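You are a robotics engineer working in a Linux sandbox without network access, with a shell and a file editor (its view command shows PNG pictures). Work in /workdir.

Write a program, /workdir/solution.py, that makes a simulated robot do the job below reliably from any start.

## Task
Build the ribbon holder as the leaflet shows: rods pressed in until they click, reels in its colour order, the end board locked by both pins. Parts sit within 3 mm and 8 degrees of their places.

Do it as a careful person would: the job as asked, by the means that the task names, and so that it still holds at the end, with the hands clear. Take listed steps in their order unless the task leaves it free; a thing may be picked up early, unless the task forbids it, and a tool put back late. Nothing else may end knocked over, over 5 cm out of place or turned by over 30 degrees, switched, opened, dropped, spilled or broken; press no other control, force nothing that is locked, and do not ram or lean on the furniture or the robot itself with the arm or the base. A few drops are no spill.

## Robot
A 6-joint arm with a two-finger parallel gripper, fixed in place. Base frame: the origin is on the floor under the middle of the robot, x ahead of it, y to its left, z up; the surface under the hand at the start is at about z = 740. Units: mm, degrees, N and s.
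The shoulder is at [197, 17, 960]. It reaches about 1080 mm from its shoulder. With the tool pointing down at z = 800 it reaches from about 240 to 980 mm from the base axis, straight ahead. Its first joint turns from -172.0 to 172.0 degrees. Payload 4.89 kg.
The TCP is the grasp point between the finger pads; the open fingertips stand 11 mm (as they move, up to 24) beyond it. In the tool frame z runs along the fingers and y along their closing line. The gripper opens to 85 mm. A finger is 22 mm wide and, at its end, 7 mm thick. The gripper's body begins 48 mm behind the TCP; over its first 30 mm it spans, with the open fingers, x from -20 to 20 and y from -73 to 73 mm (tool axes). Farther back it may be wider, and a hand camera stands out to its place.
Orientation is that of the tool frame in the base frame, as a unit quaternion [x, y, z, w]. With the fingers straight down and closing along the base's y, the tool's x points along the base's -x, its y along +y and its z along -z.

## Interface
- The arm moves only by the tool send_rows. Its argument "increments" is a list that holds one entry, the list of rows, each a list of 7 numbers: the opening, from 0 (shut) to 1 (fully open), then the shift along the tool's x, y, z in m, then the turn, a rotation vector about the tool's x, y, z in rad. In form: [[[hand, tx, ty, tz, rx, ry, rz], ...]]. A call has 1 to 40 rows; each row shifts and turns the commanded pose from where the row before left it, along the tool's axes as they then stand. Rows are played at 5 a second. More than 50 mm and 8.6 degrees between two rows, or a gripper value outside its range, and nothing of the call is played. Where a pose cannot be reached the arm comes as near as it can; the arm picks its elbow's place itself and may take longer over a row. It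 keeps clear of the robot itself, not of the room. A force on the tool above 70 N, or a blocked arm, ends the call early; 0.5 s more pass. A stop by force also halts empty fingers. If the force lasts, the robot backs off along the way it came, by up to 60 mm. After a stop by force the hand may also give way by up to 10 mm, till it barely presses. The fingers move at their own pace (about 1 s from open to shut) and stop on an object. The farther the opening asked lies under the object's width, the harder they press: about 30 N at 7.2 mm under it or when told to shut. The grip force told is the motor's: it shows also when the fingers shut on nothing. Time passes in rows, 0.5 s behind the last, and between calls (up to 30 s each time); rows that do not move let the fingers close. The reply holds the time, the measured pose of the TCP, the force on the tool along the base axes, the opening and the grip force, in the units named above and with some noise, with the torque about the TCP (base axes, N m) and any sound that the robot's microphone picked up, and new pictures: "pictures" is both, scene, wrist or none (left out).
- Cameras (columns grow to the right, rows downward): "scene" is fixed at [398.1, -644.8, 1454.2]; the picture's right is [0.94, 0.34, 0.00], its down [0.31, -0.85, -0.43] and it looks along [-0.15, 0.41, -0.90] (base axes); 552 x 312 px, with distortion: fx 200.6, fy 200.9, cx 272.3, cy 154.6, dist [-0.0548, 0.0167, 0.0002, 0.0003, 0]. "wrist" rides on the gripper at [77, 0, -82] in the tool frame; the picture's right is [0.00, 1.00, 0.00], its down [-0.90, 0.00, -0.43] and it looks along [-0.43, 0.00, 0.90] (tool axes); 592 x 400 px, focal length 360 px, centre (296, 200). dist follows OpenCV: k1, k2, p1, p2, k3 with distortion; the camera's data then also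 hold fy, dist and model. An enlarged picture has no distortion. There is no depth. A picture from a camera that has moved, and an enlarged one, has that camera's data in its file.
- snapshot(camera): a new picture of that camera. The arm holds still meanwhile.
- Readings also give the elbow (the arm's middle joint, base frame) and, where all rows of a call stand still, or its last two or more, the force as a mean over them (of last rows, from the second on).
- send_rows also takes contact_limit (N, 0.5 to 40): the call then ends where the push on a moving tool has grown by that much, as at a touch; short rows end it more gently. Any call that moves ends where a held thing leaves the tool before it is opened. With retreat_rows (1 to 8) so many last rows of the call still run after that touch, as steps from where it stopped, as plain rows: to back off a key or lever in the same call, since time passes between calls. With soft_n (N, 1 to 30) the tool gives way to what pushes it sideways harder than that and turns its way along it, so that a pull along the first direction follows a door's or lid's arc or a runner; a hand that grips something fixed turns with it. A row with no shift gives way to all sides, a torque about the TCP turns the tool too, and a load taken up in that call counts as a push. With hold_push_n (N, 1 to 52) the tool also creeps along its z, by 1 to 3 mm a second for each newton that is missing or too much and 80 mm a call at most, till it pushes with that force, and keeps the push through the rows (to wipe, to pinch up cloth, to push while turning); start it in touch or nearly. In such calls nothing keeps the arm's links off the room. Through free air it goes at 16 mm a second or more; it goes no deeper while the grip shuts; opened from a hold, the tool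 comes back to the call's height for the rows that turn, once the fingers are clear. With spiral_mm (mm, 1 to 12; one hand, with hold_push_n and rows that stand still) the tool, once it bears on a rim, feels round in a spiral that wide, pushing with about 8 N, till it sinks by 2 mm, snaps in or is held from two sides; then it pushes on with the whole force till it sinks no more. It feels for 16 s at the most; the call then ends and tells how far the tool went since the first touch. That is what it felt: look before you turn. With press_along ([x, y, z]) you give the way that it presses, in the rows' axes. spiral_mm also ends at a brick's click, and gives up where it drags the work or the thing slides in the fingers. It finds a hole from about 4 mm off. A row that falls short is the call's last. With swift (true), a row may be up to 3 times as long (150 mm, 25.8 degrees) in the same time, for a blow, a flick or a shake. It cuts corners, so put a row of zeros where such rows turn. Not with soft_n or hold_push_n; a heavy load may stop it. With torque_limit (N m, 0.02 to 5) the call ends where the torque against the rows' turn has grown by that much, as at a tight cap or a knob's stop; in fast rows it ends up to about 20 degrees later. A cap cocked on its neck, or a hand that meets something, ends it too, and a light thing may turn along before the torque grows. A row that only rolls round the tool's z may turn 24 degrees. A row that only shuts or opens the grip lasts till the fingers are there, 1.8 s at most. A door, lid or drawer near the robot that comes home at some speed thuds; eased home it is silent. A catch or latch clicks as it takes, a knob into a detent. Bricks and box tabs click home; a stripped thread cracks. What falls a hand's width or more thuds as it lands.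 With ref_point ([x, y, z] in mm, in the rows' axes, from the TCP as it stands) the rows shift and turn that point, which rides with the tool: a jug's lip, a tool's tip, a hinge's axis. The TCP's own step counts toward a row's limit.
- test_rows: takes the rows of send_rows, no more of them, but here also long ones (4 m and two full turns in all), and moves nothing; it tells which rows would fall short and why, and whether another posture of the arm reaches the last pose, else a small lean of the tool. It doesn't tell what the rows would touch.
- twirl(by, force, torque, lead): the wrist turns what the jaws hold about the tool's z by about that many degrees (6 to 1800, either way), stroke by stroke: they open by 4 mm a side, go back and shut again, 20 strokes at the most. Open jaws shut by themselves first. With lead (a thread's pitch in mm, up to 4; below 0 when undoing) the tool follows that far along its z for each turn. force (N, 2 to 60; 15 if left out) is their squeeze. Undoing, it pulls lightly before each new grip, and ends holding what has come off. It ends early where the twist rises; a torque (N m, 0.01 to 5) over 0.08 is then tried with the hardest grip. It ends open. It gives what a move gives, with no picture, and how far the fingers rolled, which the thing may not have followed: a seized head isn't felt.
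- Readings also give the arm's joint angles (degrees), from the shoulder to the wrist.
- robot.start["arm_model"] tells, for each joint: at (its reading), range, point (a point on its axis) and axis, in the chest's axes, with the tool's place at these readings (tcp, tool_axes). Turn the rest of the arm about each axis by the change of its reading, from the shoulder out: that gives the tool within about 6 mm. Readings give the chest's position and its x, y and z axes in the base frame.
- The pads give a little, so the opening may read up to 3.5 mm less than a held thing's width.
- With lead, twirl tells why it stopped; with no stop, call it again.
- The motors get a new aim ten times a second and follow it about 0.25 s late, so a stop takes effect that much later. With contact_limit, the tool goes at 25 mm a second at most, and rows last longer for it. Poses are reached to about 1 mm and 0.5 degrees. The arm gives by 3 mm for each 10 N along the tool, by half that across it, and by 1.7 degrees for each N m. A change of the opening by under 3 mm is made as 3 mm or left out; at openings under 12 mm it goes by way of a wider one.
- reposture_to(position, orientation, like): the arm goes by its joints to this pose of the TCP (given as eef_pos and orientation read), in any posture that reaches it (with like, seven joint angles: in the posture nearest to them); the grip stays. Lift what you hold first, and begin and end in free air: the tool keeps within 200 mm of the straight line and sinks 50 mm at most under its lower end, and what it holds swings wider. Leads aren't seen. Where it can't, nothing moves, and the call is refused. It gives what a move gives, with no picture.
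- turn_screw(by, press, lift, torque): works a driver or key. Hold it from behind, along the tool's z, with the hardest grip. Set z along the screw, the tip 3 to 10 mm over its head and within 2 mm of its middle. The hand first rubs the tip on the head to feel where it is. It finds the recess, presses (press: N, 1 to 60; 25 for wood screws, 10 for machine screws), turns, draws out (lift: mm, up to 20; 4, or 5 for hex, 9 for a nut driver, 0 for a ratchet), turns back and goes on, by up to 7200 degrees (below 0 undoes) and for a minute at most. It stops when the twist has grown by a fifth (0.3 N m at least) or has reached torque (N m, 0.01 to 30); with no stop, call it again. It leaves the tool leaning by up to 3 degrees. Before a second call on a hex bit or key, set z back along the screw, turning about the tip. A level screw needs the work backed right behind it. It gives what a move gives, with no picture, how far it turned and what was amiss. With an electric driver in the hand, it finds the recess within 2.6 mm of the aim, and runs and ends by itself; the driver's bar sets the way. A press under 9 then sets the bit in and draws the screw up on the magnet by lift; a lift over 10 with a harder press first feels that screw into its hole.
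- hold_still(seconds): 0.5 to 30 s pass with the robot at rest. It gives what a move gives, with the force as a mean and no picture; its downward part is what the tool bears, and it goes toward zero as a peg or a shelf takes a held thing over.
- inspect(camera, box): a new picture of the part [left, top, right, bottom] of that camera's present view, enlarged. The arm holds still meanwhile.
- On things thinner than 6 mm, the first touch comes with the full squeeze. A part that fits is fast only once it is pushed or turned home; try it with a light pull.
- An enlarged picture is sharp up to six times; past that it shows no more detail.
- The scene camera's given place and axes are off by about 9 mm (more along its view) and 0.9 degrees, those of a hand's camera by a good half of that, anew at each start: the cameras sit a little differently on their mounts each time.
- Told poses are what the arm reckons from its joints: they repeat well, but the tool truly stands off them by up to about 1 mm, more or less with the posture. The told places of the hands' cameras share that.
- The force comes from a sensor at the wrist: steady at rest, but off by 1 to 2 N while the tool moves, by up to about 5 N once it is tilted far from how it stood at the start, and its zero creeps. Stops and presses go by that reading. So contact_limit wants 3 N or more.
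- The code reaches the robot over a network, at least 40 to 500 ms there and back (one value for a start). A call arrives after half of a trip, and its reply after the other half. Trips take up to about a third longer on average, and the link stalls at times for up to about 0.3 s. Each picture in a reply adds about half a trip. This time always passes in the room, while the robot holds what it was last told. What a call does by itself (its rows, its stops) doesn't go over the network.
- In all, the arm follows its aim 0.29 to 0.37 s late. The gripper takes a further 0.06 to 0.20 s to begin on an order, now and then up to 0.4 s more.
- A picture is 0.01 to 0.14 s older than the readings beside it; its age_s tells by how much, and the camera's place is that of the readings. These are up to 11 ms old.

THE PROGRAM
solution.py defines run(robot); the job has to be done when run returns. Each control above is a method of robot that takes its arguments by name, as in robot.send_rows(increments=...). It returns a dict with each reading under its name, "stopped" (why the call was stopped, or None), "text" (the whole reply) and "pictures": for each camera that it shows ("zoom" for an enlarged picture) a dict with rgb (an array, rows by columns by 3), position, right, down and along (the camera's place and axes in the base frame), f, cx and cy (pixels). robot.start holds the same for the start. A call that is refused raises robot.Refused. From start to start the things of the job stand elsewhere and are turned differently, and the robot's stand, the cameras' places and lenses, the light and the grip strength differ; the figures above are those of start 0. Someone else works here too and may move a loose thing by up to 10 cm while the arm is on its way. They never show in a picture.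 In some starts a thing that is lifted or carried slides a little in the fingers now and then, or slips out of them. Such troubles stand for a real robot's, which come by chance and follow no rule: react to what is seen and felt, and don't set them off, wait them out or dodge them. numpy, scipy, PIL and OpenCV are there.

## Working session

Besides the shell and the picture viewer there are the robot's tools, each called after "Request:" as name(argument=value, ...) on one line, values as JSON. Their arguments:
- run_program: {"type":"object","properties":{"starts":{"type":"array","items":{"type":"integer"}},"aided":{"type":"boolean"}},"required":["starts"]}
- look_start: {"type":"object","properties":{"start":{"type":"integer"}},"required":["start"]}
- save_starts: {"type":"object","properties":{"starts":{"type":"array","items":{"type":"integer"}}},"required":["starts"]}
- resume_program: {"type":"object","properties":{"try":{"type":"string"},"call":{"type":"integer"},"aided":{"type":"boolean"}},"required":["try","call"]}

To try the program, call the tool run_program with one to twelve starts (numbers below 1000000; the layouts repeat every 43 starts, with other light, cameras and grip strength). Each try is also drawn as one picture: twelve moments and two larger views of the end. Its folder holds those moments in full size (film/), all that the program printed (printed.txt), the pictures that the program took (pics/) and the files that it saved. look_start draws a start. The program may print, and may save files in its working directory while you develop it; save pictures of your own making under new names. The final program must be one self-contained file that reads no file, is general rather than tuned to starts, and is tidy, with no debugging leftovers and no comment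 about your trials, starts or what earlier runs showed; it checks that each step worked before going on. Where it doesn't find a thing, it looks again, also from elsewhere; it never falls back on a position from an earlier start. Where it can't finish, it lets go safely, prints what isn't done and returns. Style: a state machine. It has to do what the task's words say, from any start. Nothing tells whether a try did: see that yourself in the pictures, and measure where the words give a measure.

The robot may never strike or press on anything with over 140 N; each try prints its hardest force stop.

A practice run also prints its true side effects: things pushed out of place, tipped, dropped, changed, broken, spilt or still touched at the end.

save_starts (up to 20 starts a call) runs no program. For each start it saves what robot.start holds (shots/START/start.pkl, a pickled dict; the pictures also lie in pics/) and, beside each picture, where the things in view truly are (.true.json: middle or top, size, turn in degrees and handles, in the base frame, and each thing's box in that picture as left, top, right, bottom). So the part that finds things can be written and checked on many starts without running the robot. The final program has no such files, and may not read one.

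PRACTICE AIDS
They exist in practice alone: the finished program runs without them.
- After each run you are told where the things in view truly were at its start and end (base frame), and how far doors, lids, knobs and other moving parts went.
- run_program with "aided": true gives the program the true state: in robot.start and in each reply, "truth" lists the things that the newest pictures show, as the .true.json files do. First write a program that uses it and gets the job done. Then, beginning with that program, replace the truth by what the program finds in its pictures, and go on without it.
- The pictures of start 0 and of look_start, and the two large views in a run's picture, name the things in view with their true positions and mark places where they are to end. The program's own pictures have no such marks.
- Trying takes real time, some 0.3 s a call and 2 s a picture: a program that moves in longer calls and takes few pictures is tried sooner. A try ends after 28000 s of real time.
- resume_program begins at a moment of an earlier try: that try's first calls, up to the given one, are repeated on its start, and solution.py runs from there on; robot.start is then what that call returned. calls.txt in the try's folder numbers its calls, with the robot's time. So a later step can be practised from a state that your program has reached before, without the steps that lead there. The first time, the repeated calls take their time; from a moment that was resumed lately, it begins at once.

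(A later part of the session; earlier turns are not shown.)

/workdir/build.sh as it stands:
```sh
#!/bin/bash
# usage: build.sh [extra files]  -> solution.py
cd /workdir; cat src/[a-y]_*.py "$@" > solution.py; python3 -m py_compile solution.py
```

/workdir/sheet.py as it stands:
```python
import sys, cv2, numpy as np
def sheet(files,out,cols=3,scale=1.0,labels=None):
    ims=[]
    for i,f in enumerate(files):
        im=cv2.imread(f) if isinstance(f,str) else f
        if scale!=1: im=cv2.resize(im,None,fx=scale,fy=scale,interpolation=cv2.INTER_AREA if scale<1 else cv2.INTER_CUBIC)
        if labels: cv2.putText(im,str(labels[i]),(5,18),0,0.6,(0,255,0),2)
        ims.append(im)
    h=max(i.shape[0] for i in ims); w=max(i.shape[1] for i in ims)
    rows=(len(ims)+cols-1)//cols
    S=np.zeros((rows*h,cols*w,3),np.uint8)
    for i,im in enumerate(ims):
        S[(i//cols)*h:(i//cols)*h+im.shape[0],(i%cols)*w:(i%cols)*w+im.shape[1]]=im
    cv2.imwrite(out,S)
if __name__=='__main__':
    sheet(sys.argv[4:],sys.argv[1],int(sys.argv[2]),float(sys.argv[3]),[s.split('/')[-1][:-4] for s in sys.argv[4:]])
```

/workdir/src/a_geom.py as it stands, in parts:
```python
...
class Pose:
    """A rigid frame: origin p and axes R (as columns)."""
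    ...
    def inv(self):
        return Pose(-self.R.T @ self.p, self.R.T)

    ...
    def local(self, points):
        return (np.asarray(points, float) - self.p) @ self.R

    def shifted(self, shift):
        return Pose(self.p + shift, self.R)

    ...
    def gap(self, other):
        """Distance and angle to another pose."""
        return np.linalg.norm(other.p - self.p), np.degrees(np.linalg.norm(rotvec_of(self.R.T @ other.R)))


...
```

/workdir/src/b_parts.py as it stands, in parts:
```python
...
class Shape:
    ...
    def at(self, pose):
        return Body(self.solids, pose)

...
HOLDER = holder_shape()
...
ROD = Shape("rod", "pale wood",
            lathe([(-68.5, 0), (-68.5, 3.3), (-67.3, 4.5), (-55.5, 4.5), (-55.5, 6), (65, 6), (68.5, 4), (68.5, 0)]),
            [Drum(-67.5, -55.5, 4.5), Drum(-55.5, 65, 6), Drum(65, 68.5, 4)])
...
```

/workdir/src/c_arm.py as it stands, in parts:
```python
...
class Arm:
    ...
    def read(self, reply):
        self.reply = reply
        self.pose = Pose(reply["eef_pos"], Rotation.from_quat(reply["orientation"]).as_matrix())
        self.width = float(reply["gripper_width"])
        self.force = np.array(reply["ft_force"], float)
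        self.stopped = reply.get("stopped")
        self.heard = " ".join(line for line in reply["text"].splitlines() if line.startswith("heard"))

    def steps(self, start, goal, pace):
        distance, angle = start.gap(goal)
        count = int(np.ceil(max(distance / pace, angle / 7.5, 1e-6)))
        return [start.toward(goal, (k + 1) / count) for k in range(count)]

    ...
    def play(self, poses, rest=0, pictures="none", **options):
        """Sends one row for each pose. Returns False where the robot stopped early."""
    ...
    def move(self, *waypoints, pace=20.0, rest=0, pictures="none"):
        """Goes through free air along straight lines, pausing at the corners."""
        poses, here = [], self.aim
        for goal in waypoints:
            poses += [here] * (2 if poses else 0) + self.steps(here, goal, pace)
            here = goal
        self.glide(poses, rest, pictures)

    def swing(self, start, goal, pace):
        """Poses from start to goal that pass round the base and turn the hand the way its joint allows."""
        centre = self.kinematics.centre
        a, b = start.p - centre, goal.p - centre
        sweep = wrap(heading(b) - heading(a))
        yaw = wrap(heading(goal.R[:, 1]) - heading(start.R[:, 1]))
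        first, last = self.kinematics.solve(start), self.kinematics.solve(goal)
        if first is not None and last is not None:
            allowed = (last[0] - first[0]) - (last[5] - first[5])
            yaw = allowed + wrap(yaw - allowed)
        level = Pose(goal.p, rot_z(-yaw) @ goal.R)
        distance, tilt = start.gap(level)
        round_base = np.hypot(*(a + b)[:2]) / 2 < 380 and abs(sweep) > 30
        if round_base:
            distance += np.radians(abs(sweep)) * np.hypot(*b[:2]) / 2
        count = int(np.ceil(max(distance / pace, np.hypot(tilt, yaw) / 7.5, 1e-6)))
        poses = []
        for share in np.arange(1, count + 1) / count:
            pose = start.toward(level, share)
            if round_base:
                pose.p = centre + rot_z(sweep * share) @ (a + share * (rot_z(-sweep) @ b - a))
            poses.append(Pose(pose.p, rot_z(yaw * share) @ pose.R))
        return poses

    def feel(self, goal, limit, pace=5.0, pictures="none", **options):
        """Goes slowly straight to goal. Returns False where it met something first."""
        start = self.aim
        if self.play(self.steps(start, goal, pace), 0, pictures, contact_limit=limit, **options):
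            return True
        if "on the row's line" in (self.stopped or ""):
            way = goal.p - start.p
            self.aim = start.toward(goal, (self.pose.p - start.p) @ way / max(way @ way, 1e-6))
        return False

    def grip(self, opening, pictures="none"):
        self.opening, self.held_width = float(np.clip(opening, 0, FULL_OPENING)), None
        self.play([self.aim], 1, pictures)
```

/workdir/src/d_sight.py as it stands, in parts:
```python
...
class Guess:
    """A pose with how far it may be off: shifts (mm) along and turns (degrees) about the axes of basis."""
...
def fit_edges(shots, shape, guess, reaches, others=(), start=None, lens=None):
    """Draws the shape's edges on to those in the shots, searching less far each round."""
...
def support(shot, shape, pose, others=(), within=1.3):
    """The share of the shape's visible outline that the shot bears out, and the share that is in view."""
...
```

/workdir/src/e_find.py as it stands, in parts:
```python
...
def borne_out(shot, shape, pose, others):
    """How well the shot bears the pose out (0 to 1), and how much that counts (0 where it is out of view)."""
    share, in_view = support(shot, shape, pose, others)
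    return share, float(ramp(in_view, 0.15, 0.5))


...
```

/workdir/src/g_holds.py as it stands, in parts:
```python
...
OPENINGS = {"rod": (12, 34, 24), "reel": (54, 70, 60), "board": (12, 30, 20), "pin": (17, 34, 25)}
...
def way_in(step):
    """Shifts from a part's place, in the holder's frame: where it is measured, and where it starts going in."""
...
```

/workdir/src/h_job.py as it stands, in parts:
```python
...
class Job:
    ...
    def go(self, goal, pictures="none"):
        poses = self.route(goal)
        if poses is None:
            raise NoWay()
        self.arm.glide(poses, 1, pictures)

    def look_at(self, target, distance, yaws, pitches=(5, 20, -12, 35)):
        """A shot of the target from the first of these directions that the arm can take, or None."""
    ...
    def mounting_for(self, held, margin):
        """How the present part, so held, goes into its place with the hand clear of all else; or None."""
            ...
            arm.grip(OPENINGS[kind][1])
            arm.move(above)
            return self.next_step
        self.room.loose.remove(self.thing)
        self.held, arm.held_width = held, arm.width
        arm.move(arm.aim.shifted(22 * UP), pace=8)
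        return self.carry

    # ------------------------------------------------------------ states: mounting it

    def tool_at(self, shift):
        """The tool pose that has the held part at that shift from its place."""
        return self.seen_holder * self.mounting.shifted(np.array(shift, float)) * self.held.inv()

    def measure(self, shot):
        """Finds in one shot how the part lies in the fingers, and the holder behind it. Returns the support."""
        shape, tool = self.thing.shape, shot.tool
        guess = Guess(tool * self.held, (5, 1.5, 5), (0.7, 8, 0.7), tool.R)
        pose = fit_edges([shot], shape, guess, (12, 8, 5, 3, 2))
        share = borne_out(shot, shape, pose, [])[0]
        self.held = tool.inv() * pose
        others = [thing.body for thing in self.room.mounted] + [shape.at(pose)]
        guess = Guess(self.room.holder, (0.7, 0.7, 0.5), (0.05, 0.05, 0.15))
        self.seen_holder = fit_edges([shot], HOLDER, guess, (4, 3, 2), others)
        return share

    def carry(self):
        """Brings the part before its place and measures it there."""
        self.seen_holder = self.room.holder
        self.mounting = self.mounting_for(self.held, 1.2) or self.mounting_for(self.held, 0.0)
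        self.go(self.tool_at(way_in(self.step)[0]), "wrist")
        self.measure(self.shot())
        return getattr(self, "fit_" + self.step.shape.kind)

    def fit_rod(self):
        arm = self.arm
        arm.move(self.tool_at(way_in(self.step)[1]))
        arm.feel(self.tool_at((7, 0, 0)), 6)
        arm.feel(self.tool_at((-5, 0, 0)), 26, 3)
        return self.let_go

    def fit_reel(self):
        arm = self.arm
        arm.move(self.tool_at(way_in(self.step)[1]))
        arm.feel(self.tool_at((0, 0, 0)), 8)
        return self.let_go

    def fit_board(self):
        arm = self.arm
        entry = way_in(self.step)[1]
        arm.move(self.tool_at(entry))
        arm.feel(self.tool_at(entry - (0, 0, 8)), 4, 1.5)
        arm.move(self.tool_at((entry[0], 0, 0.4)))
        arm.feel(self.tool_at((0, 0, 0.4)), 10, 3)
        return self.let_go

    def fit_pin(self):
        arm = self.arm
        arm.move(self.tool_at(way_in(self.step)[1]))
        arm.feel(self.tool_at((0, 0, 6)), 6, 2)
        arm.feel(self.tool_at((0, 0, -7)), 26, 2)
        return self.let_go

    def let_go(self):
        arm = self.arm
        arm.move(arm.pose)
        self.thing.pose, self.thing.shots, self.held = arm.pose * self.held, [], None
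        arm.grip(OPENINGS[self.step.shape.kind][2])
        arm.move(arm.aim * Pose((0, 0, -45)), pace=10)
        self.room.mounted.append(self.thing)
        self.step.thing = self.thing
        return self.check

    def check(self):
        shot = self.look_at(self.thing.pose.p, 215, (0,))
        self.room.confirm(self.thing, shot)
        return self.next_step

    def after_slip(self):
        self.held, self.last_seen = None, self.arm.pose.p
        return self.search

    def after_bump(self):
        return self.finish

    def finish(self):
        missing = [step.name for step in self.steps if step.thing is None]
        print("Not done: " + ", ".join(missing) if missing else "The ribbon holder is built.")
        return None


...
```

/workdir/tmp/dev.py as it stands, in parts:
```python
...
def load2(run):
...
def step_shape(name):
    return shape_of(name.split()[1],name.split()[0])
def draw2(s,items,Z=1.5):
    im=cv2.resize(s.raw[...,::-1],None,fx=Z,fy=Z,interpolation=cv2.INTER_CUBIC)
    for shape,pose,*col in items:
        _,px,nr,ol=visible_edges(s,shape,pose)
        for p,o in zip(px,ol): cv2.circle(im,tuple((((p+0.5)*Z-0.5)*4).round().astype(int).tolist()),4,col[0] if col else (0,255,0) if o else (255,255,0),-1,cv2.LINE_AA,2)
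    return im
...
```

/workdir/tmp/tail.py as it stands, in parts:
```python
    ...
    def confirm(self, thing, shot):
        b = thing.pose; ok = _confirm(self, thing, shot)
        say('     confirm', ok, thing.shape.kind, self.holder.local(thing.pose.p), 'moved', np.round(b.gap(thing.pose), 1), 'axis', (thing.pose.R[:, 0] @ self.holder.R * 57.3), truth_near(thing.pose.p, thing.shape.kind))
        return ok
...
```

```bash
cd /workdir; cat tmp/tail.py tmp/dev.py
```

```text
# ---- development only
import pickle, time, re
np.set_printoptions(suppress=True, linewidth=200, precision=1)
_LOG = []; _out = open('trace.txt', 'w')
def say(*a):
    print(*a, file=_out, flush=True)
_run = run
def run(robot):
    job = Job(robot); now = {'state': ''}
    def traced(name):
        f = getattr(Job, name)
        def g(self):
            now['state'] = name; t0 = time.process_time()
            say(f"[{self.arm.reply['time_s']:.0f}s c{calls[0]}] {name} {self.step.name if self.step else ''}")
            try:
                return f(self)
            except Exception as e:
                say('   EXC', type(e).__name__, self.arm.stopped, self.arm.heard); raise
        g.__name__ = name
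        setattr(Job, name, g)
    calls = [0]
    for n in ('send_rows', 'test_rows', 'snapshot', 'inspect', 'hold_still'):
        def wrapped(f=getattr(robot, n), n=n, **k):
            calls[0] += 1
            r = f(**k)
            if n == 'send_rows' and (r.get('stopped') or 'heard' in r['text'] or 'contact_limit' in k or 'hold_push_n' in k):
                H = job.room.holder if job.room else Pose()
                say('     rows', len(k['increments'][0]), 'lim', k.get('contact_limit'), 'tcp', H.local(r['eef_pos']), 'F', np.array(r['ft_force']) @ H.R, 'w', r['gripper_width'], (r.get('stopped') or '')[:110], [l for l in r['text'].splitlines() if l.startswith(('heard', 'spiral', 'felt'))])
            return r
        setattr(robot, n, wrapped)
    import inspect as _i
    for name, f in list(vars(Job).items()):
        if callable(f) and len(_i.signature(f).parameters) == 1 and name not in ('run', 'shot', 'hand', 'grasps', '__init__'):
            traced(name)
    _shot = Job.shot
    def shot(self):
        r = self.arm.reply; p = dict(r['pictures']['wrist']); p['rgb'] = cv2.imencode('.png', p['rgb'])[1]
        room = self.room
        _LOG.append(dict(tag=now['state'], step=self.step.name if self.step else '', pic=p, eef=r['eef_pos'], quat=r['orientation'], width=r['gripper_width'], truth=r.get('truth'), call=calls[0],
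                         mount=(self.lens.mount.p, self.lens.mount.R), balance=self.lens.balance, held=None if self.held is None else (self.held.p, self.held.R),
                         holder=room and (room.holder.p, room.holder.R), things=room and [(t.shape.kind, t.shape.colour, t.pose.p, t.pose.R, t in room.mounted) for t in room.loose + room.mounted]))
        return _shot(self)
    Job.shot = shot
    def truth_near(p, kind):
        ts = [t for t in job.arm.reply.get('truth') or [] if kind in t['name'] and 'rest' not in t['name'] and 'cradle' not in t['name']]
        if not ts: return ''
        t = min(ts, key=lambda t: np.linalg.norm(np.array(t['centre']) - p))
        return f"true-est {(np.array(t['centre']) - p) @ job.room.holder.R} tilt {t['tilt']}"
    _confirm = Room.confirm
    def confirm(self, thing, shot):
        b = thing.pose; ok = _confirm(self, thing, shot)
        say('     confirm', ok, thing.shape.kind, self.holder.local(thing.pose.p), 'moved', np.round(b.gap(thing.pose), 1), 'axis', (thing.pose.R[:, 0] @ self.holder.R * 57.3), truth_near(thing.pose.p, thing.shape.kind))
        return ok
    Room.confirm = confirm
    _discover = Room.discover
    def discover(self, shape, shots):
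        t = _discover(self, shape, shots)
        say('     discover', shape.kind, shape.colour, t and (self.holder.local(t.pose.p), len(t.shots), (t.pose.R[:, 0] @ self.holder.R * 57.3)))
        return t
    Room.discover = discover
    _measure = Job.measure
    def measure(self, shot):
        b = self.held; r = _measure(self, shot)
        say('     measure', np.round(r, 2), 'shift', self.held.p - b.p, 'turn', np.degrees(rotvec_of(self.held.R @ b.R.T)), 'holder', self.room.holder.local(self.seen_holder.at((100, 0, 30))) - (100, 0, 30), 'w', self.arm.width, truth_near((shot.tool * self.held).p, self.thing.shape.kind))
        return r
    Job.measure = measure
    try:
        job.run()
    finally:
        pickle.dump(_LOG, open('log.pkl', 'wb'))
        say('cpu', time.process_time())
import sys,pickle,time,glob,json; sys.path.insert(0,'/workdir')
src=''.join(open(f).read() for f in sorted(glob.glob('/workdir/src/[a-y]_*.py')))
exec(compile(src,'all','exec'))
from sheet import sheet
def load(run,lens=None,via_tool=False):
    lens=lens or Lens(); out=[]
    for l in pickle.load(open(f'/workdir/runs/{run}/log.pkl','rb')):
        p=dict(l['pic']); p['rgb']=cv2.imdecode(p['rgb'],1)
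        s=Shot(p,Pose(l['eef'],Rotation.from_quat(l['quat']).as_matrix()),l['width'],lens)
        if via_tool: s.told=Pose((s.tool*CAMERA).p,s.told.R)
        s.raw=p['rgb']; s.tag=l['tag']; s.truth=l['truth']; s.log=l; out.append(s)
    return out,lens
def draw(s,items,im=None):
    im=s.raw[...,::-1].copy() if im is None else im
    for shape,pose,*col in items:
        _,px,_,ol=visible_edges(s,shape,pose)
        for p,o in zip(px,ol): cv2.circle(im,tuple((p*4).round().astype(int).tolist()),3,col[0] if col else (0,255,0) if o else (255,255,0),-1,cv2.LINE_AA,2)
    return im
RUNS=[0,2,4,6,8,9,11,14,22,28,29,36]
import os
def calibrated(n):
    sh,lens=load(f'010_start{n}')
    f=f'/workdir/tmp/cal{n}.pkl'
    if os.path.exists(f):
        a,b,c,d=pickle.load(open(f,'rb')); lens.mount=Pose(a,b); H=Pose(c,d)
    else:
        H=[h for h in (find_holder(s) for s in sh if s.tag=='find') if h is not None][0]
        H.p[2]=740
        H=fit_edges([s for s in sh if s.tag in('cal','work')],HOLDER,Guess(H,(15,15,4),(.1,.1,3)),(16,12,9,6,4,3,2,2),lens=lens)
        pickle.dump((lens.mount.p,lens.mount.R,H.p,H.R),open(f,'wb'))
    things={}
    for s in sh:
        for t in s.truth or []: things[t['name'],tuple(t['centre'])]=t
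    return sh,lens,H,list(things.values())
WID=dict((c,w) for c,w,_,_ in REELS)
SH={c:reel_shape(c,w) for c,w in WID.items()}
def true_item(t):
    n=t['name']; c=np.array(t['centre'],float)
    if 'ribbon reel' in n: return SH[n.split()[0]],Pose(c,rot_z(t['yaw']+98))
    if n=='locking pin': return PIN,Pose(c,rot_y(-90))
    if n=='holder rod': return ROD,Pose(c,rot_z(t['yaw']+180))
    if n=='end board': return BOARD,Pose(c,rot_z(t['yaw']))
    return None,None
def crop(s,items,centre,half=55,Z=4,count=120):
    c=s.project(centre).round().astype(int); x0,y0=np.clip(c-half,0,s.size-2*half)
    im=cv2.resize(s.raw[y0:y0+2*half,x0:x0+2*half,::-1],None,fx=Z,fy=Z,interpolation=cv2.INTER_CUBIC)
    for shape,pose in items:
        _,px,nr,ol=visible_edges(s,shape,pose,count=count)
        for p,o in zip(px,ol): cv2.circle(im,tuple((((p-(x0,y0))+0.5)*Z-0.5).round().astype(int).tolist()),1,(0,255,0) if o else (255,255,0),-1)
    return im
def load2(run):
    out=[]
    for l in pickle.load(open(f'/workdir/runs/{run}/log.pkl','rb')):
        p=dict(l['pic']); p['rgb']=cv2.imdecode(p['rgb'],1)
        out.append((l,p))
    lens=Lens(); lens.mount=Pose(*out[-1][0]['mount']); lens.balance=out[-1][0]['balance']
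    shots=[]
    for l,p in out:
        s=Shot(p,Pose(l['eef'],Rotation.from_quat(l['quat']).as_matrix()),l['width'],lens)
        s.raw=p['rgb']; s.tag=l['tag']; s.step=l['step']; s.truth=l['truth']; s.log=l
        s.held=l['held'] and Pose(*l['held']); s.H=l['holder'] and Pose(*l['holder'])
        s.things=[(shape_of(k,c),Pose(p_,R),m) for k,c,p_,R,m in l['things'] or []]
        shots.append(s)
    return shots
def shape_of(kind,colour=None):
    return {'rod':ROD,'pin':PIN,'board':BOARD}.get(kind) or SH[colour]
def step_shape(name):
    return shape_of(name.split()[1],name.split()[0])
def draw2(s,items,Z=1.5):
    im=cv2.resize(s.raw[...,::-1],None,fx=Z,fy=Z,interpolation=cv2.INTER_CUBIC)
    for shape,pose,*col in items:
        _,px,nr,ol=visible_edges(s,shape,pose)
        for p,o in zip(px,ol): cv2.circle(im,tuple((((p+0.5)*Z-0.5)*4).round().astype(int).tolist()),4,col[0] if col else (0,255,0) if o else (255,255,0),-1,cv2.LINE_AA,2)
    return im
np.set_printoptions(suppress=True,linewidth=170,precision=1)
```

```bash
cd /workdir; ls runs | tail -8; cat runs/015*/trace.txt | cut -c1-230 | head -200
```

```text
010_start6
010_start8
010_start9
011_start0
012_start0
013_start0
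014_start0
015_start7
[0s c0] seek_holder 
[3s c2] calibrate 
[17s c14] survey 
     discover board white (array([445.3, -11.3,  51.2]), 1, array([-57.2,  -3.5,  -0. ]))
     discover reel purple (array([-78.9,  13.6,  35.8]), 3, array([-55.8,  12.9,   0.7]))
     discover reel orange (array([-258.5,  -36. ,   34.9]), 2, array([-56. ,  12.3,  -0.4]))
     discover reel pink (array([-140.3,   28.2,   35.9]), 2, array([-55.9,  12.8,   0.3]))
     discover reel red (array([-197.8,   40.8,   36.1]), 2, array([-55.9,  12.5,  -0.1]))
     discover reel yellow (array([-117.2,  -67.9,   35.7]), 3, array([-56. ,  12.3,  -0.6]))
     discover reel green (array([-256.6,   54.1,   35.4]), 2, array([-55.9,  12.8,  -0.2]))
     discover reel blue (array([-187.9,  -51.7,   35.4]), 2, array([-55.9,  12.5,  -0.3]))
     discover rod pale wood (array([347.4, -71.3,  30.9]), 2, array([-57.2,  -3.4,  -0.1]))
     discover rod pale wood (array([341.5, -19.5,  30.5]), 2, array([-57.2,  -3.8,  -0.1]))
     discover pin red (array([358.7,  41.5,  27.8]), 2, array([-0.6,  0.5, 57.3]))
     discover pin red (array([221.8, -11. ,  23.2]), 2, array([ 0.4, -0.6, 57.3]))
[27s c20] next_step 
[27s c20] locate far rod
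     confirm True rod [351.2 -70.9  31.6] moved [3.9 0.2] axis [-57.2  -3.4  -0.3] true-est [-0.3  0.2 -0.8] tilt 90
[38s c22] approach far rod
     confirm True rod [352.1 -70.6  31.4] moved [0.9 0.4] axis [57.2  3.6 -0. ] true-est [-1.1 -0.1 -0.6] tilt 90
[41s c24] take far rod
     rows 9 lim 5 tcp [347.2 -70.5  47.4] F [-0.1  0.2  1. ] w 34.0  []
[48s c28] carry far rod
     measure 0.99 shift [-2.1 -0.5  0.4] turn [ 0.1 -0.1 -0.3] holder [0.1 0.5 0.1] w 11.5 true-est [ 0.6 -0.1  0.1] tilt 90
[52s c30] fit_rod far rod
     rows 3 lim 6 tcp [63.  38.4 68.5] F [0.3 0.4 0.1] w 11.5 stopped in row 3: the force on the tool changed by as much as was asked; the commanded pose now lies on the ro []
     rows 6 lim 26 tcp [52.4 37.9 68.2] F [15.3 -1.6  2.2] w 11.5  ['heard: snap']
[57s c33] let_go far rod
[61s c36] check far rod
     confirm True rod [56.1 38.2 51.9] moved [0.7 0.2] axis [57.3 -0.   0.6] true-est [ 0.5 -0.2  0.2] tilt 90
[62s c38] next_step far rod
[62s c38] locate near rod
     confirm True rod [347.6 -18.9  31.7] moved [6.2 0.3] axis [-57.2  -3.5   0.1] true-est [-0.3  0.2 -0.6] tilt 90
[66s c40] approach near rod
     confirm True rod [350.2 -18.8  31.7] moved [2.6 0. ] axis [57.2  3.5 -0.1] true-est [-2.9  0.1 -0.6] tilt 90
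[69s c42] take near rod
     rows 9 lim 5 tcp [345.5 -19.1  47.7] F [0.3 0.4 0.9] w 34.4  []
[76s c46] carry near rod
     measure 0.97 shift [-3.  -0.4  0.7] turn [ 0.1 -0.2 -0.2] holder [-0.3  0.5  0.6] w 11.5 true-est [ 1.  -0.6 -0.2] tilt 89
[80s c48] fit_rod near rod
     rows 3 lim 6 tcp [ 59.3 -37.8  69.5] F [ 0.4  0.2 -0.9] w 11.5  []
     rows 4 lim 26 tcp [ 52.9 -37.9  68.3] F [14.5 -0.8  0.4] w 11.5  ['heard: snap']
[84s c51] let_go near rod
[88s c54] check near rod
     confirm True rod [ 57.5 -37.8  51.7] moved [2.3 0.1] axis [57.3 -0.1  0.5] true-est [-1.3 -0.2 -0. ] tilt 90
[90s c56] next_step near rod
[90s c56] locate purple reel
     confirm True reel [-78.3  14.6  35.9] moved [1.2 0.9] axis [-55.8  13.2  -0.2] true-est [ 0.8  0.3 -0. ] tilt 90
[92s c58] approach purple reel
     confirm True reel [-78.4  15.1  35.4] moved [0.7 0.9] axis [-55.9  12.5  -0.5] true-est [ 0.9 -0.2  0.4] tilt 90
[94s c60] take purple reel
     rows 9 lim 5 tcp [-73.3  14.1  43.4] F [1.4 1.1 0.7] w 70.8  []
[102s c64] carry purple reel
     measure 0.87 shift [-0.8 -0.4 -0.3] turn [ 0.1  0.9 -0.1] holder [ 0.   0.3 -0. ] w 53.5 true-est [ 0.5 -0.4 -0.5] tilt 90
[106s c66] fit_reel purple reel
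     rows 26 lim 8 tcp [24.1 39.3 59.1] F [1.7 1.4 0.5] w 53.5  []
[113s c68] let_go purple reel
[117s c71] check purple reel
     confirm True reel [18.1 38.7 49.4] moved [2.8 0.2] axis [57.3  0.1  0.1] true-est [ 1.5 -0.4  1.7] tilt 90
[119s c73] next_step purple reel
[119s c73] locate orange reel
     confirm True reel [-257.7  -35.1   35.9] moved [1.6 0.7] axis [-55.9  12.6   0.2] true-est [-0.2  0.2 -0.6] tilt 90
[122s c75] approach orange reel
     confirm True reel [-257.9  -34.2   35. ] moved [1.3 0.4] axis [-56.   12.3  -0.1] true-est [ 0.1 -0.8  0.3] tilt 90
[124s c77] take orange reel
     rows 9 lim 5 tcp [-252.9  -35.    43.2] F [1.3 0.8 1.1] w 70.0  []
[131s c81] carry orange reel
     measure 0.86 shift [-0.6 -0.5  0.2] turn [ 0.   1.6 -0.1] holder [-0.2  0.2 -0.1] w 53.5 true-est [ 0.6 -0.1 -0.5] tilt 90
[136s c83] fit_reel orange reel
     rows 19 lim 8 tcp [56.9 39.5 59.4] F [2.1 1.2 1.2] w 53.5  []
[142s c85] let_go orange reel
[146s c88] check orange reel
     confirm True reel [50.9 38.3 50.4] moved [1.7 0.3] axis [57.3  0.1  0.1] true-est [ 0.8 -0.3  0.7] tilt 90
[148s c90] next_step orange reel
[148s c90] locate pink reel
     confirm True reel [-140.1   28.8   35.1] moved [1.  0.5] axis [-55.9  12.7  -0.1] true-est [ 0.7 -0.5  0.8] tilt 90
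[150s c92] approach pink reel
     confirm True reel [-140.    28.8   35.5] moved [0.5 0.7] axis [-55.9  12.4  -0.1] true-est [ 0.6 -0.5  0.3] tilt 90
[152s c94] take pink reel
     rows 9 lim 5 tcp [-136.7   28.5   43.4] F [1.1 0.8 0.9] w 70.0  []
[159s c98] carry pink reel
     measure 0.78 shift [ 0.2 -0.5 -0.8] turn [-0.2  0.5 -0.5] holder [-0.3  0.3  0.2] w 53.2 true-est [ 1.  -1.  -0.1] tilt 90
[164s c100] fit_reel pink reel
     rows 12 lim 8 tcp [89.7 39.2 60.1] F [1.2 0.8 0.1] w 53.2  []
[168s c102] let_go pink reel
[172s c105] check pink reel
     confirm True reel [85.6 38.3 50.5] moved [2.1 0.2] axis [57.3 -0.1  0.1] true-est [ 1.1 -0.4  0.6] tilt 90
[174s c107] next_step pink reel
[174s c107] locate red reel
     confirm True reel [-197.5   42.    35.4] moved [1.4 0.6] axis [-55.9  12.8  -0.5] true-est [ 1.1 -0.3  0.5] tilt 90
[176s c109] approach red reel
     confirm True reel [-197.2   42.2   36.3] moved [1.  0.3] axis [-55.9  12.6  -0.6] true-est [ 0.8 -0.5 -0.4] tilt 90
[178s c111] take red reel
     rows 9 lim 5 tcp [-193.2   41.5   44.9] F [1.3 0.7 0.8] w 70.0  []
[185s c115] carry red reel
     measure 0.9 shift [-0.3 -0.5  0.8] turn [-0.   0.1 -0. ] holder [-0.7  0.4  0.4] w 53.5 true-est [ 1.2 -0.8 -0.1] tilt 90
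[190s c117] fit_reel red reel
     rows 26 lim 8 tcp [ 18.5 -38.9  60.8] F [1.7 1.  0.8] w 53.5  []
[197s c119] let_go red reel
[201s c122] check red reel
     confirm True reel [ 15.2 -38.2  49.4] moved [3.  0.2] axis [57.3 -0.1  0. ] true-est [1.  0.5 1.2] tilt 90
[203s c124] next_step red reel
[203s c124] locate yellow reel
     confirm True reel [-117.2  -67.2   36.2] moved [0.9 0.4] axis [-55.9  12.4  -0.2] true-est [ 0.1  0.4 -1. ] tilt 90
[205s c126] approach yellow reel
     confirm True reel [-117.4  -66.4   34.8] moved [1.6 0.5] axis [-55.9  12.8  -0.1] true-est [ 0.4 -0.4  0.4] tilt 90
[207s c128] take yellow reel
     rows 9 lim 5 tcp [-109.9  -68.1   43.1] F [1.7 0.8 1.1] w 70.0  []
[214s c132] carry yellow reel
     measure 0.88 shift [-0.9 -0.5  0.1] turn [0.  1.3 0.2] holder [-0.6  0.3  0.5] w 53.5 true-est [ 0.5 -0.5 -0.5] tilt 90
[218s c134] fit_reel yellow reel
     rows 21 lim 8 tcp [ 48.8 -39.5  59.1] F [2.  0.7 0.7] w 53.5  []
[224s c136] let_go yellow reel
[228s c139] check yellow reel
     confirm True reel [ 42.7 -37.7  52. ] moved [1.8 0.2] axis [57.3  0.1 -0.1] true-est [-0.6 -0.2 -1.4] tilt 90
[230s c141] next_step yellow reel
[230s c141] locate green reel
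     confirm True reel [-255.9   54.9   35.8] moved [1.2 0.5] axis [-55.8  13.2  -0.1] true-est [0.6 0.1 0. ] tilt 90
[233s c143] approach green reel
     confirm True reel [-255.8   55.5   35.6] moved [0.7 0.5] axis [-55.9  12.7  -0.1] true-est [ 0.6 -0.5  0.2] tilt 90
[235s c145] take green reel
     rows 9 lim 5 tcp [-249.5   54.4   44.2] F [0.9 0.7 0.7] w 70.0  []
[242s c149] carry green reel
     measure 0.73 shift [-2.6 -0.4  2.8] turn [-0.2  5.8 -0.1] holder [-0.9  0.2  0.3] w 53.5 true-est [ 3.2 -0.7  1.5] tilt 90
[247s c151] fit_reel green reel
     rows 16 lim 8 tcp [115.3 -39.9  59.5] F [-8.7  1.8 -2.8] w 53.5 stopped in row 9: the force on the tool changed by as much as was asked; the commanded pose now lies on the ro []
[251s c153] let_go green reel
[255s c156] check green reel
     confirm True reel [109.6 -38.5  49.2] moved [4.  0.4] axis [57.3 -0.   0.1] true-est [0.6 0.2 1.5] tilt 90
[257s c158] next_step green reel
[257s c158] locate blue reel
     confirm True reel [-187.6  -51.1   35.8] moved [0.8 0.4] axis [-55.9  12.5   0.1] true-est [ 0.7  0.7 -0.5] tilt 90
[260s c160] approach blue reel
[260s c160] finish blue reel
cpu 16.899268234
```

```bash
cd /workdir; cat > tmp/m1.py <<'E'
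exec(open('/workdir/tmp/dev.py').read())
sh=[s for s in load2('015_start7') if s.tag=='carry']
ims=[]
for s in sh:
    if 'green' in s.step or 'purple' in s.step:
        ims.append(draw2(s,[(step_shape(s.step),s.tool*s.held)],Z=1.6))
cv2.imwrite('/workdir/tmp/o.png',np.vstack(ims))
E
python3 tmp/m1.py
```

```text
(no output)
```

View /workdir/tmp/o.png

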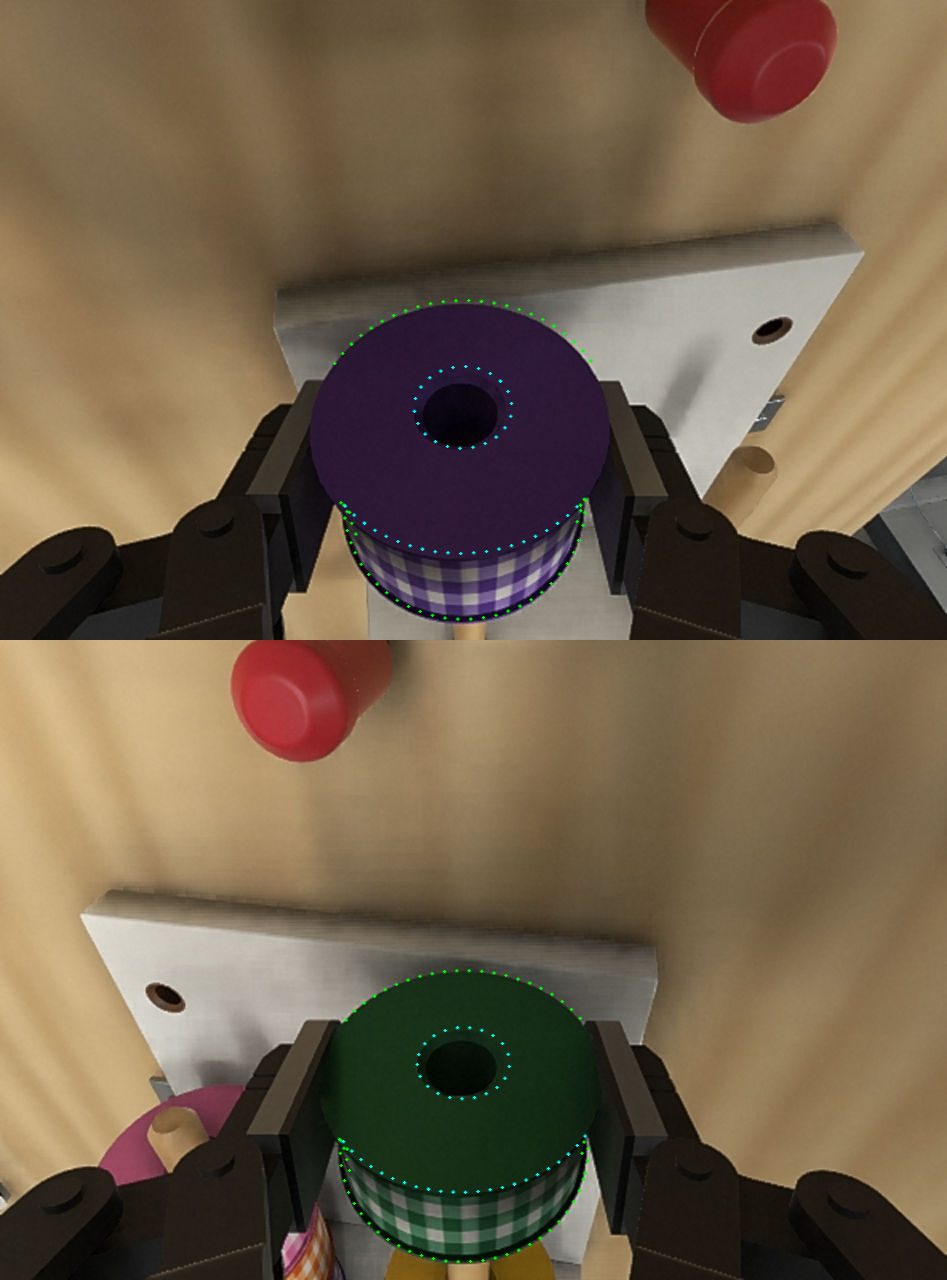

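```bash
cd /workdir; cp -r src src_v1; python3 - <<'E'
import re
p='src/c_arm.py'; s=open(p).read()
s=s.replace('''    def swing(self''','''    def trim(self, goal):
        """Goes to goal and makes up for what the arm then stands off it."""
        self.move(goal, rest=1)
        for _ in range(2):
            distance, angle = self.pose.gap(goal)
            if distance > 0.4 or angle > 0.35:
                self.aim, self.agreed = self.pose, 1
                self.move(goal, rest=1)

    def swing(self''')
s=s.replace('''        if self.play(self.steps(start, goal, pace), 0, pictures, contact_limit=limit, **options):''','''        if self.play(self.steps(start, goal, pace), 1, pictures, contact_limit=limit, **options):''')
open(p,'w').write(s)

p='src/h_job.py'; s=open(p).read()
a=s.index("    # ------------------------------------------------------------ states: mounting it")
b=s.index("    def after_slip(self):")
s=s[:a]+'''    # ------------------------------------------------------------ states: mounting it

    def tool_at(self, shift):
        """The tool pose that has the held part at that shift from its place."""
        return self.site * self.mounting.shifted(np.array(shift, float)) * self.held.inv()

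    def off_place(self):
        """The held part's present shift from its place."""
        return self.site.local((self.arm.pose * self.held).p) - self.step.place.p

    def measure(self, shot):
        """Finds in one shot how the part lies in the fingers, and the holder behind it. Returns the support."""
        shape, tool = self.thing.shape, shot.tool
        share, pose = find_in_hand(shot, shape, tool * self.held)
        self.held = tool.inv() * pose
        others = [thing.body for thing in self.room.mounted] + [shape.at(pose)]
        guess = Guess(self.room.holder, (0.7, 0.7, 0.5), (0.05, 0.05, 0.15))
        self.site = fit_edges([shot], HOLDER, guess, (4, 3, 2), others)
        return share

    def carry(self):
        """Brings the part before its place and measures it there."""
        self.site = self.room.holder
        self.mounting = self.mounting_for(self.held, 1.2) or self.mounting_for(self.held, 0.0)
        self.go(self.tool_at(way_in(self.step)[0]), "wrist")
        self.measure(self.shot())
        self.arm.trim(self.tool_at(way_in(self.step)[1]))
        return getattr(self, "fit_" + self.step.shape.kind)

    def fit_rod(self):
        arm = self.arm
        arm.feel(self.tool_at((6, 0, 0)), 11, 3)
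        if self.off_place()[0] > 10:
            return self.back_off
        arm.feel(self.tool_at((-6, 0, 0)), 26, 3)
        return self.let_go

    def fit_reel(self):
        self.arm.feel(self.tool_at((0, 0, 0)), 8)
        return self.back_off if self.off_place()[0] > 5 else self.let_go

    def fit_board(self):
        arm = self.arm
        entry = way_in(self.step)[1]
        arm.feel(self.tool_at(entry - (0, 0, 8)), 4, 1)
        arm.trim(self.tool_at((entry[0], 0, 0.4)))
        arm.feel(self.tool_at((0, 0, 0.4)), 10, 3)
        return self.back_off if self.off_place()[0] > 5 else self.let_go

    def fit_pin(self):
        arm = self.arm
        arm.feel(self.tool_at((0, 0, 5)), 8, 2)
        if self.off_place()[2] > 8:
            return self.back_off
        arm.feel(self.tool_at((0, 0, -7)), 26, 2)
        return self.let_go

    def back_off(self):
        self.step.tries += 1
        self.arm.feel(self.tool_at(way_in(self.step)[1]), 15)
        return self.carry if self.step.tries < 4 else self.finish

    def let_go(self):
        arm = self.arm
        arm.move(arm.pose)
        self.thing.pose, self.thing.shots, self.held = arm.pose * self.held, [], None
        arm.grip(OPENINGS[self.step.shape.kind][2])
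        arm.move(arm.aim * Pose((0, 0, -45)), pace=10)
        self.room.mounted.append(self.thing)
        self.step.thing = self.thing
        return self.check

    def check(self):
        shot = self.look_at(self.thing.pose.p, 215, (0,))
        self.room.confirm(self.thing, shot)
        self.thing.pose = self.room.holder * self.mounting
        return self.next_step

'''+s[b:]
open(p,'w').write(s)

p='src/e_find.py'; s=open(p).read()
s+='''

def find_in_hand(shot, shape, expected):
    guess = Guess(expected, (3, 1.5, 3), (0.7, 2, 0.7), shot.tool.R)
    pose = fit_edges([shot], shape, guess, (8, 5, 3, 2) if shape is ROD else (4, 3, 2))
    return borne_out(shot, shape, pose, [])[0], pose
'''
open(p,'w').write(s)

p='tmp/tail.py'; s=open(p).read()
s=s.replace("self.seen_holder","self.site")
s=s.replace("'grasps', '__init__')","'grasps', '__init__', 'off_place')")
s=s.replace("""'tcp', H.local(r['eef_pos']),""","""'tcp', H.local(r['eef_pos']), 'off', None if job.held is None or job.mounting is None else job.site.local((Pose(r['eef_pos'], Rotation.from_quat(r['orientation']).as_matrix()) * job.held).p) - job.step.place.p,""")
open(p,'w').write(s)
E
./build.sh tmp/tail.py
```

```text
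(no output)
```

Request:
run_program(starts=[7,2,4], aided=true)

```text
start 7: the program ran to its end; ended at 432 s after 254 calls; force stops 0; side effects: none; picture: runs/016_start7/film.png
truly, at the start (base frame, mm): locking pin middle [416.0, 227.0, 761.0], turned -9.0 degrees; locking pin middle [468.0, 91.0, 766.0], turned -86.0 degrees; end board middle [416.0, 3.0, 791.0], turned -86.0 degrees; red ribbon reel middle [465.0, 646.0, 776.0], turned 160.0 degrees; yellow ribbon reel middle [357.0, 566.0, 776.0], turned 160.0 degrees; green ribbon reel middle [478.0, 705.0, 776.0], turned 160.0 degrees; blue ribbon reel middle [373.0, 636.0, 776.0], turned 160.0 degrees; purple ribbon reel middle [439.0, 527.0, 776.0], turned 160.0 degrees; orange ribbon reel middle [388.0, 707.0, 776.0], turned 160.0 degrees; pink ribbon reel middle [452.0, 589.0, 776.0], turned 160.0 degrees; holder rod middle [356.0, 98.0, 771.0], turned 92.0 degrees; holder rod middle [408.0, 102.0, 771.0], turned 92.0 degrees; rod rest middle [411.0, 75.0, 755.0], turned -86.0 degrees; ribbon holder leaflet middle [738.0, 305.0, 873.0], turned -97.0 degrees
truly, at the end (base frame, mm): locking pin middle [363.0, 322.0, 764.0], turned -11.0 degrees; locking pin middle [487.0, 322.0, 764.0], turned -74.0 degrees; end board middle [425.0, 339.0, 790.0], turned -90.0 degrees; red ribbon reel middle [387.0, 434.0, 791.0], turned 0.0 degrees; yellow ribbon reel middle [387.0, 409.0, 791.0], turned 0.0 degrees; green ribbon reel middle [387.0, 384.0, 791.0], turned 1.0 degrees; blue ribbon reel middle [387.0, 357.0, 791.0], turned 110.0 degrees; purple ribbon reel middle [463.0, 431.0, 791.0], turned 179.0 degrees; orange ribbon reel middle [463.0, 397.0, 791.0], turned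 164.0 degrees; pink ribbon reel middle [463.0, 362.0, 791.0], turned 180.0 degrees; holder rod middle [463.0, 393.0, 792.0], turned 147.0 degrees; holder rod middle [387.0, 393.0, 792.0], turned 155.0 degrees; rod rest middle [411.0, 75.0, 755.0], turned -86.0 degrees; reel cradle middle [416.0, 627.0, 748.0], turned -103.0 degrees; ribbon holder leaflet middle [738.0, 305.0, 873.0], turned -97.0 degrees
The ribbon holder is built.

start 2: the program ran to its end; ended at 111 s after 69 calls; force stops 0; side effects: rh rod2 is still touched; picture: runs/016_start2/film.png
truly, at the start (base frame, mm): locking pin middle [446.0, -584.0, 761.0], turned -28.0 degrees; locking pin middle [266.0, -624.0, 761.0], turned 95.0 degrees; end board middle [218.0, -484.0, 791.0], turned 176.0 degrees; red ribbon reel middle [889.0, -435.0, 776.0], turned 86.0 degrees; yellow ribbon reel middle [781.0, -354.0, 776.0], turned 86.0 degrees; green ribbon reel middle [948.0, -431.0, 776.0], turned 86.0 degrees; blue ribbon reel middle [853.0, -349.0, 776.0], turned 86.0 degrees; purple ribbon reel middle [767.0, -443.0, 776.0], turned 86.0 degrees; orange ribbon reel middle [924.0, -344.0, 776.0], turned 86.0 degrees; pink ribbon reel middle [830.0, -439.0, 776.0], turned 86.0 degrees; holder rod middle [320.0, -438.0, 771.0], turned -6.0 degrees; holder rod middle [316.0, -490.0, 771.0], turned -6.0 degrees
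truly, at the end (base frame, mm): locking pin middle [266.0, -624.0, 761.0], turned 95.0 degrees; end board middle [218.0, -484.0, 791.0], turned 176.0 degrees; blue ribbon reel middle [853.0, -349.0, 776.0], turned 86.0 degrees; orange ribbon reel middle [924.0, -344.0, 776.0], turned 86.0 degrees; holder rod middle [593.0, -563.0, 792.0], turned 85.0 degrees; holder rod middle [580.0, -487.0, 788.0], turned 156.0 degrees; rod rest middle [290.0, -490.0, 755.0], turned 176.0 degrees; ribbon holder leaflet middle [608.0, -820.0, 873.0], turned 167.0 degrees
Not done: near rod, purple reel, orange reel, pink reel, red reel, yellow reel, green reel, blue reel, end board, far pin, near pin

start 4: the program ran to its end; ended at 463 s after 264 calls; force stops 0; side effects: none; picture: runs/016_start4/film.png
truly, at the start (base frame, mm): locking pin middle [609.0, 263.0, 761.0], turned 79.0 degrees; locking pin middle [416.0, 176.0, 766.0], turned -84.0 degrees; end board middle [367.0, 86.0, 791.0], turned -84.0 degrees; red ribbon reel middle [390.0, 722.0, 776.0], turned 178.0 degrees; yellow ribbon reel middle [313.0, 612.0, 776.0], turned 178.0 degrees; green ribbon reel middle [384.0, 782.0, 776.0], turned 178.0 degrees; blue ribbon reel middle [306.0, 683.0, 776.0], turned 178.0 degrees; purple ribbon reel middle [403.0, 601.0, 776.0], turned 178.0 degrees; orange ribbon reel middle [299.0, 755.0, 776.0], turned 178.0 degrees; pink ribbon reel middle [396.0, 663.0, 776.0], turned 178.0 degrees; holder rod middle [303.0, 178.0, 771.0], turned 95.0 degrees; holder rod middle [355.0, 184.0, 771.0], turned 95.0 degrees
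truly, at the end (base frame, mm): locking pin middle [487.0, 372.0, 764.0], turned 80.0 degrees; locking pin middle [363.0, 372.0, 764.0], turned -91.0 degrees; end board middle [426.0, 389.0, 790.0], turned -90.0 degrees; red ribbon reel middle [387.0, 486.0, 791.0], turned 154.0 degrees; yellow ribbon reel middle [387.0, 461.0, 791.0], turned 136.0 degrees; green ribbon reel middle [387.0, 433.0, 791.0], turned 158.0 degrees; blue ribbon reel middle [387.0, 408.0, 791.0], turned 141.0 degrees; purple ribbon reel middle [463.0, 482.0, 791.0], turned 180.0 degrees; orange ribbon reel middle [463.0, 447.0, 791.0], turned 180.0 degrees; pink ribbon reel middle [463.0, 413.0, 791.0], turned 180.0 degrees; holder rod middle [463.0, 443.0, 792.0], turned 177.0 degrees; holder rod middle [387.0, 443.0, 792.0], turned 151.0 degrees; rod rest middle [360.0, 158.0, 755.0], turned -84.0 degrees; ribbon holder leaflet middle [662.0, 526.0, 873.0], turned -85.0 degrees; reel cradle middle [350.0, 688.0, 748.0], turned -84.0 degrees
The ribbon holder is built.
```

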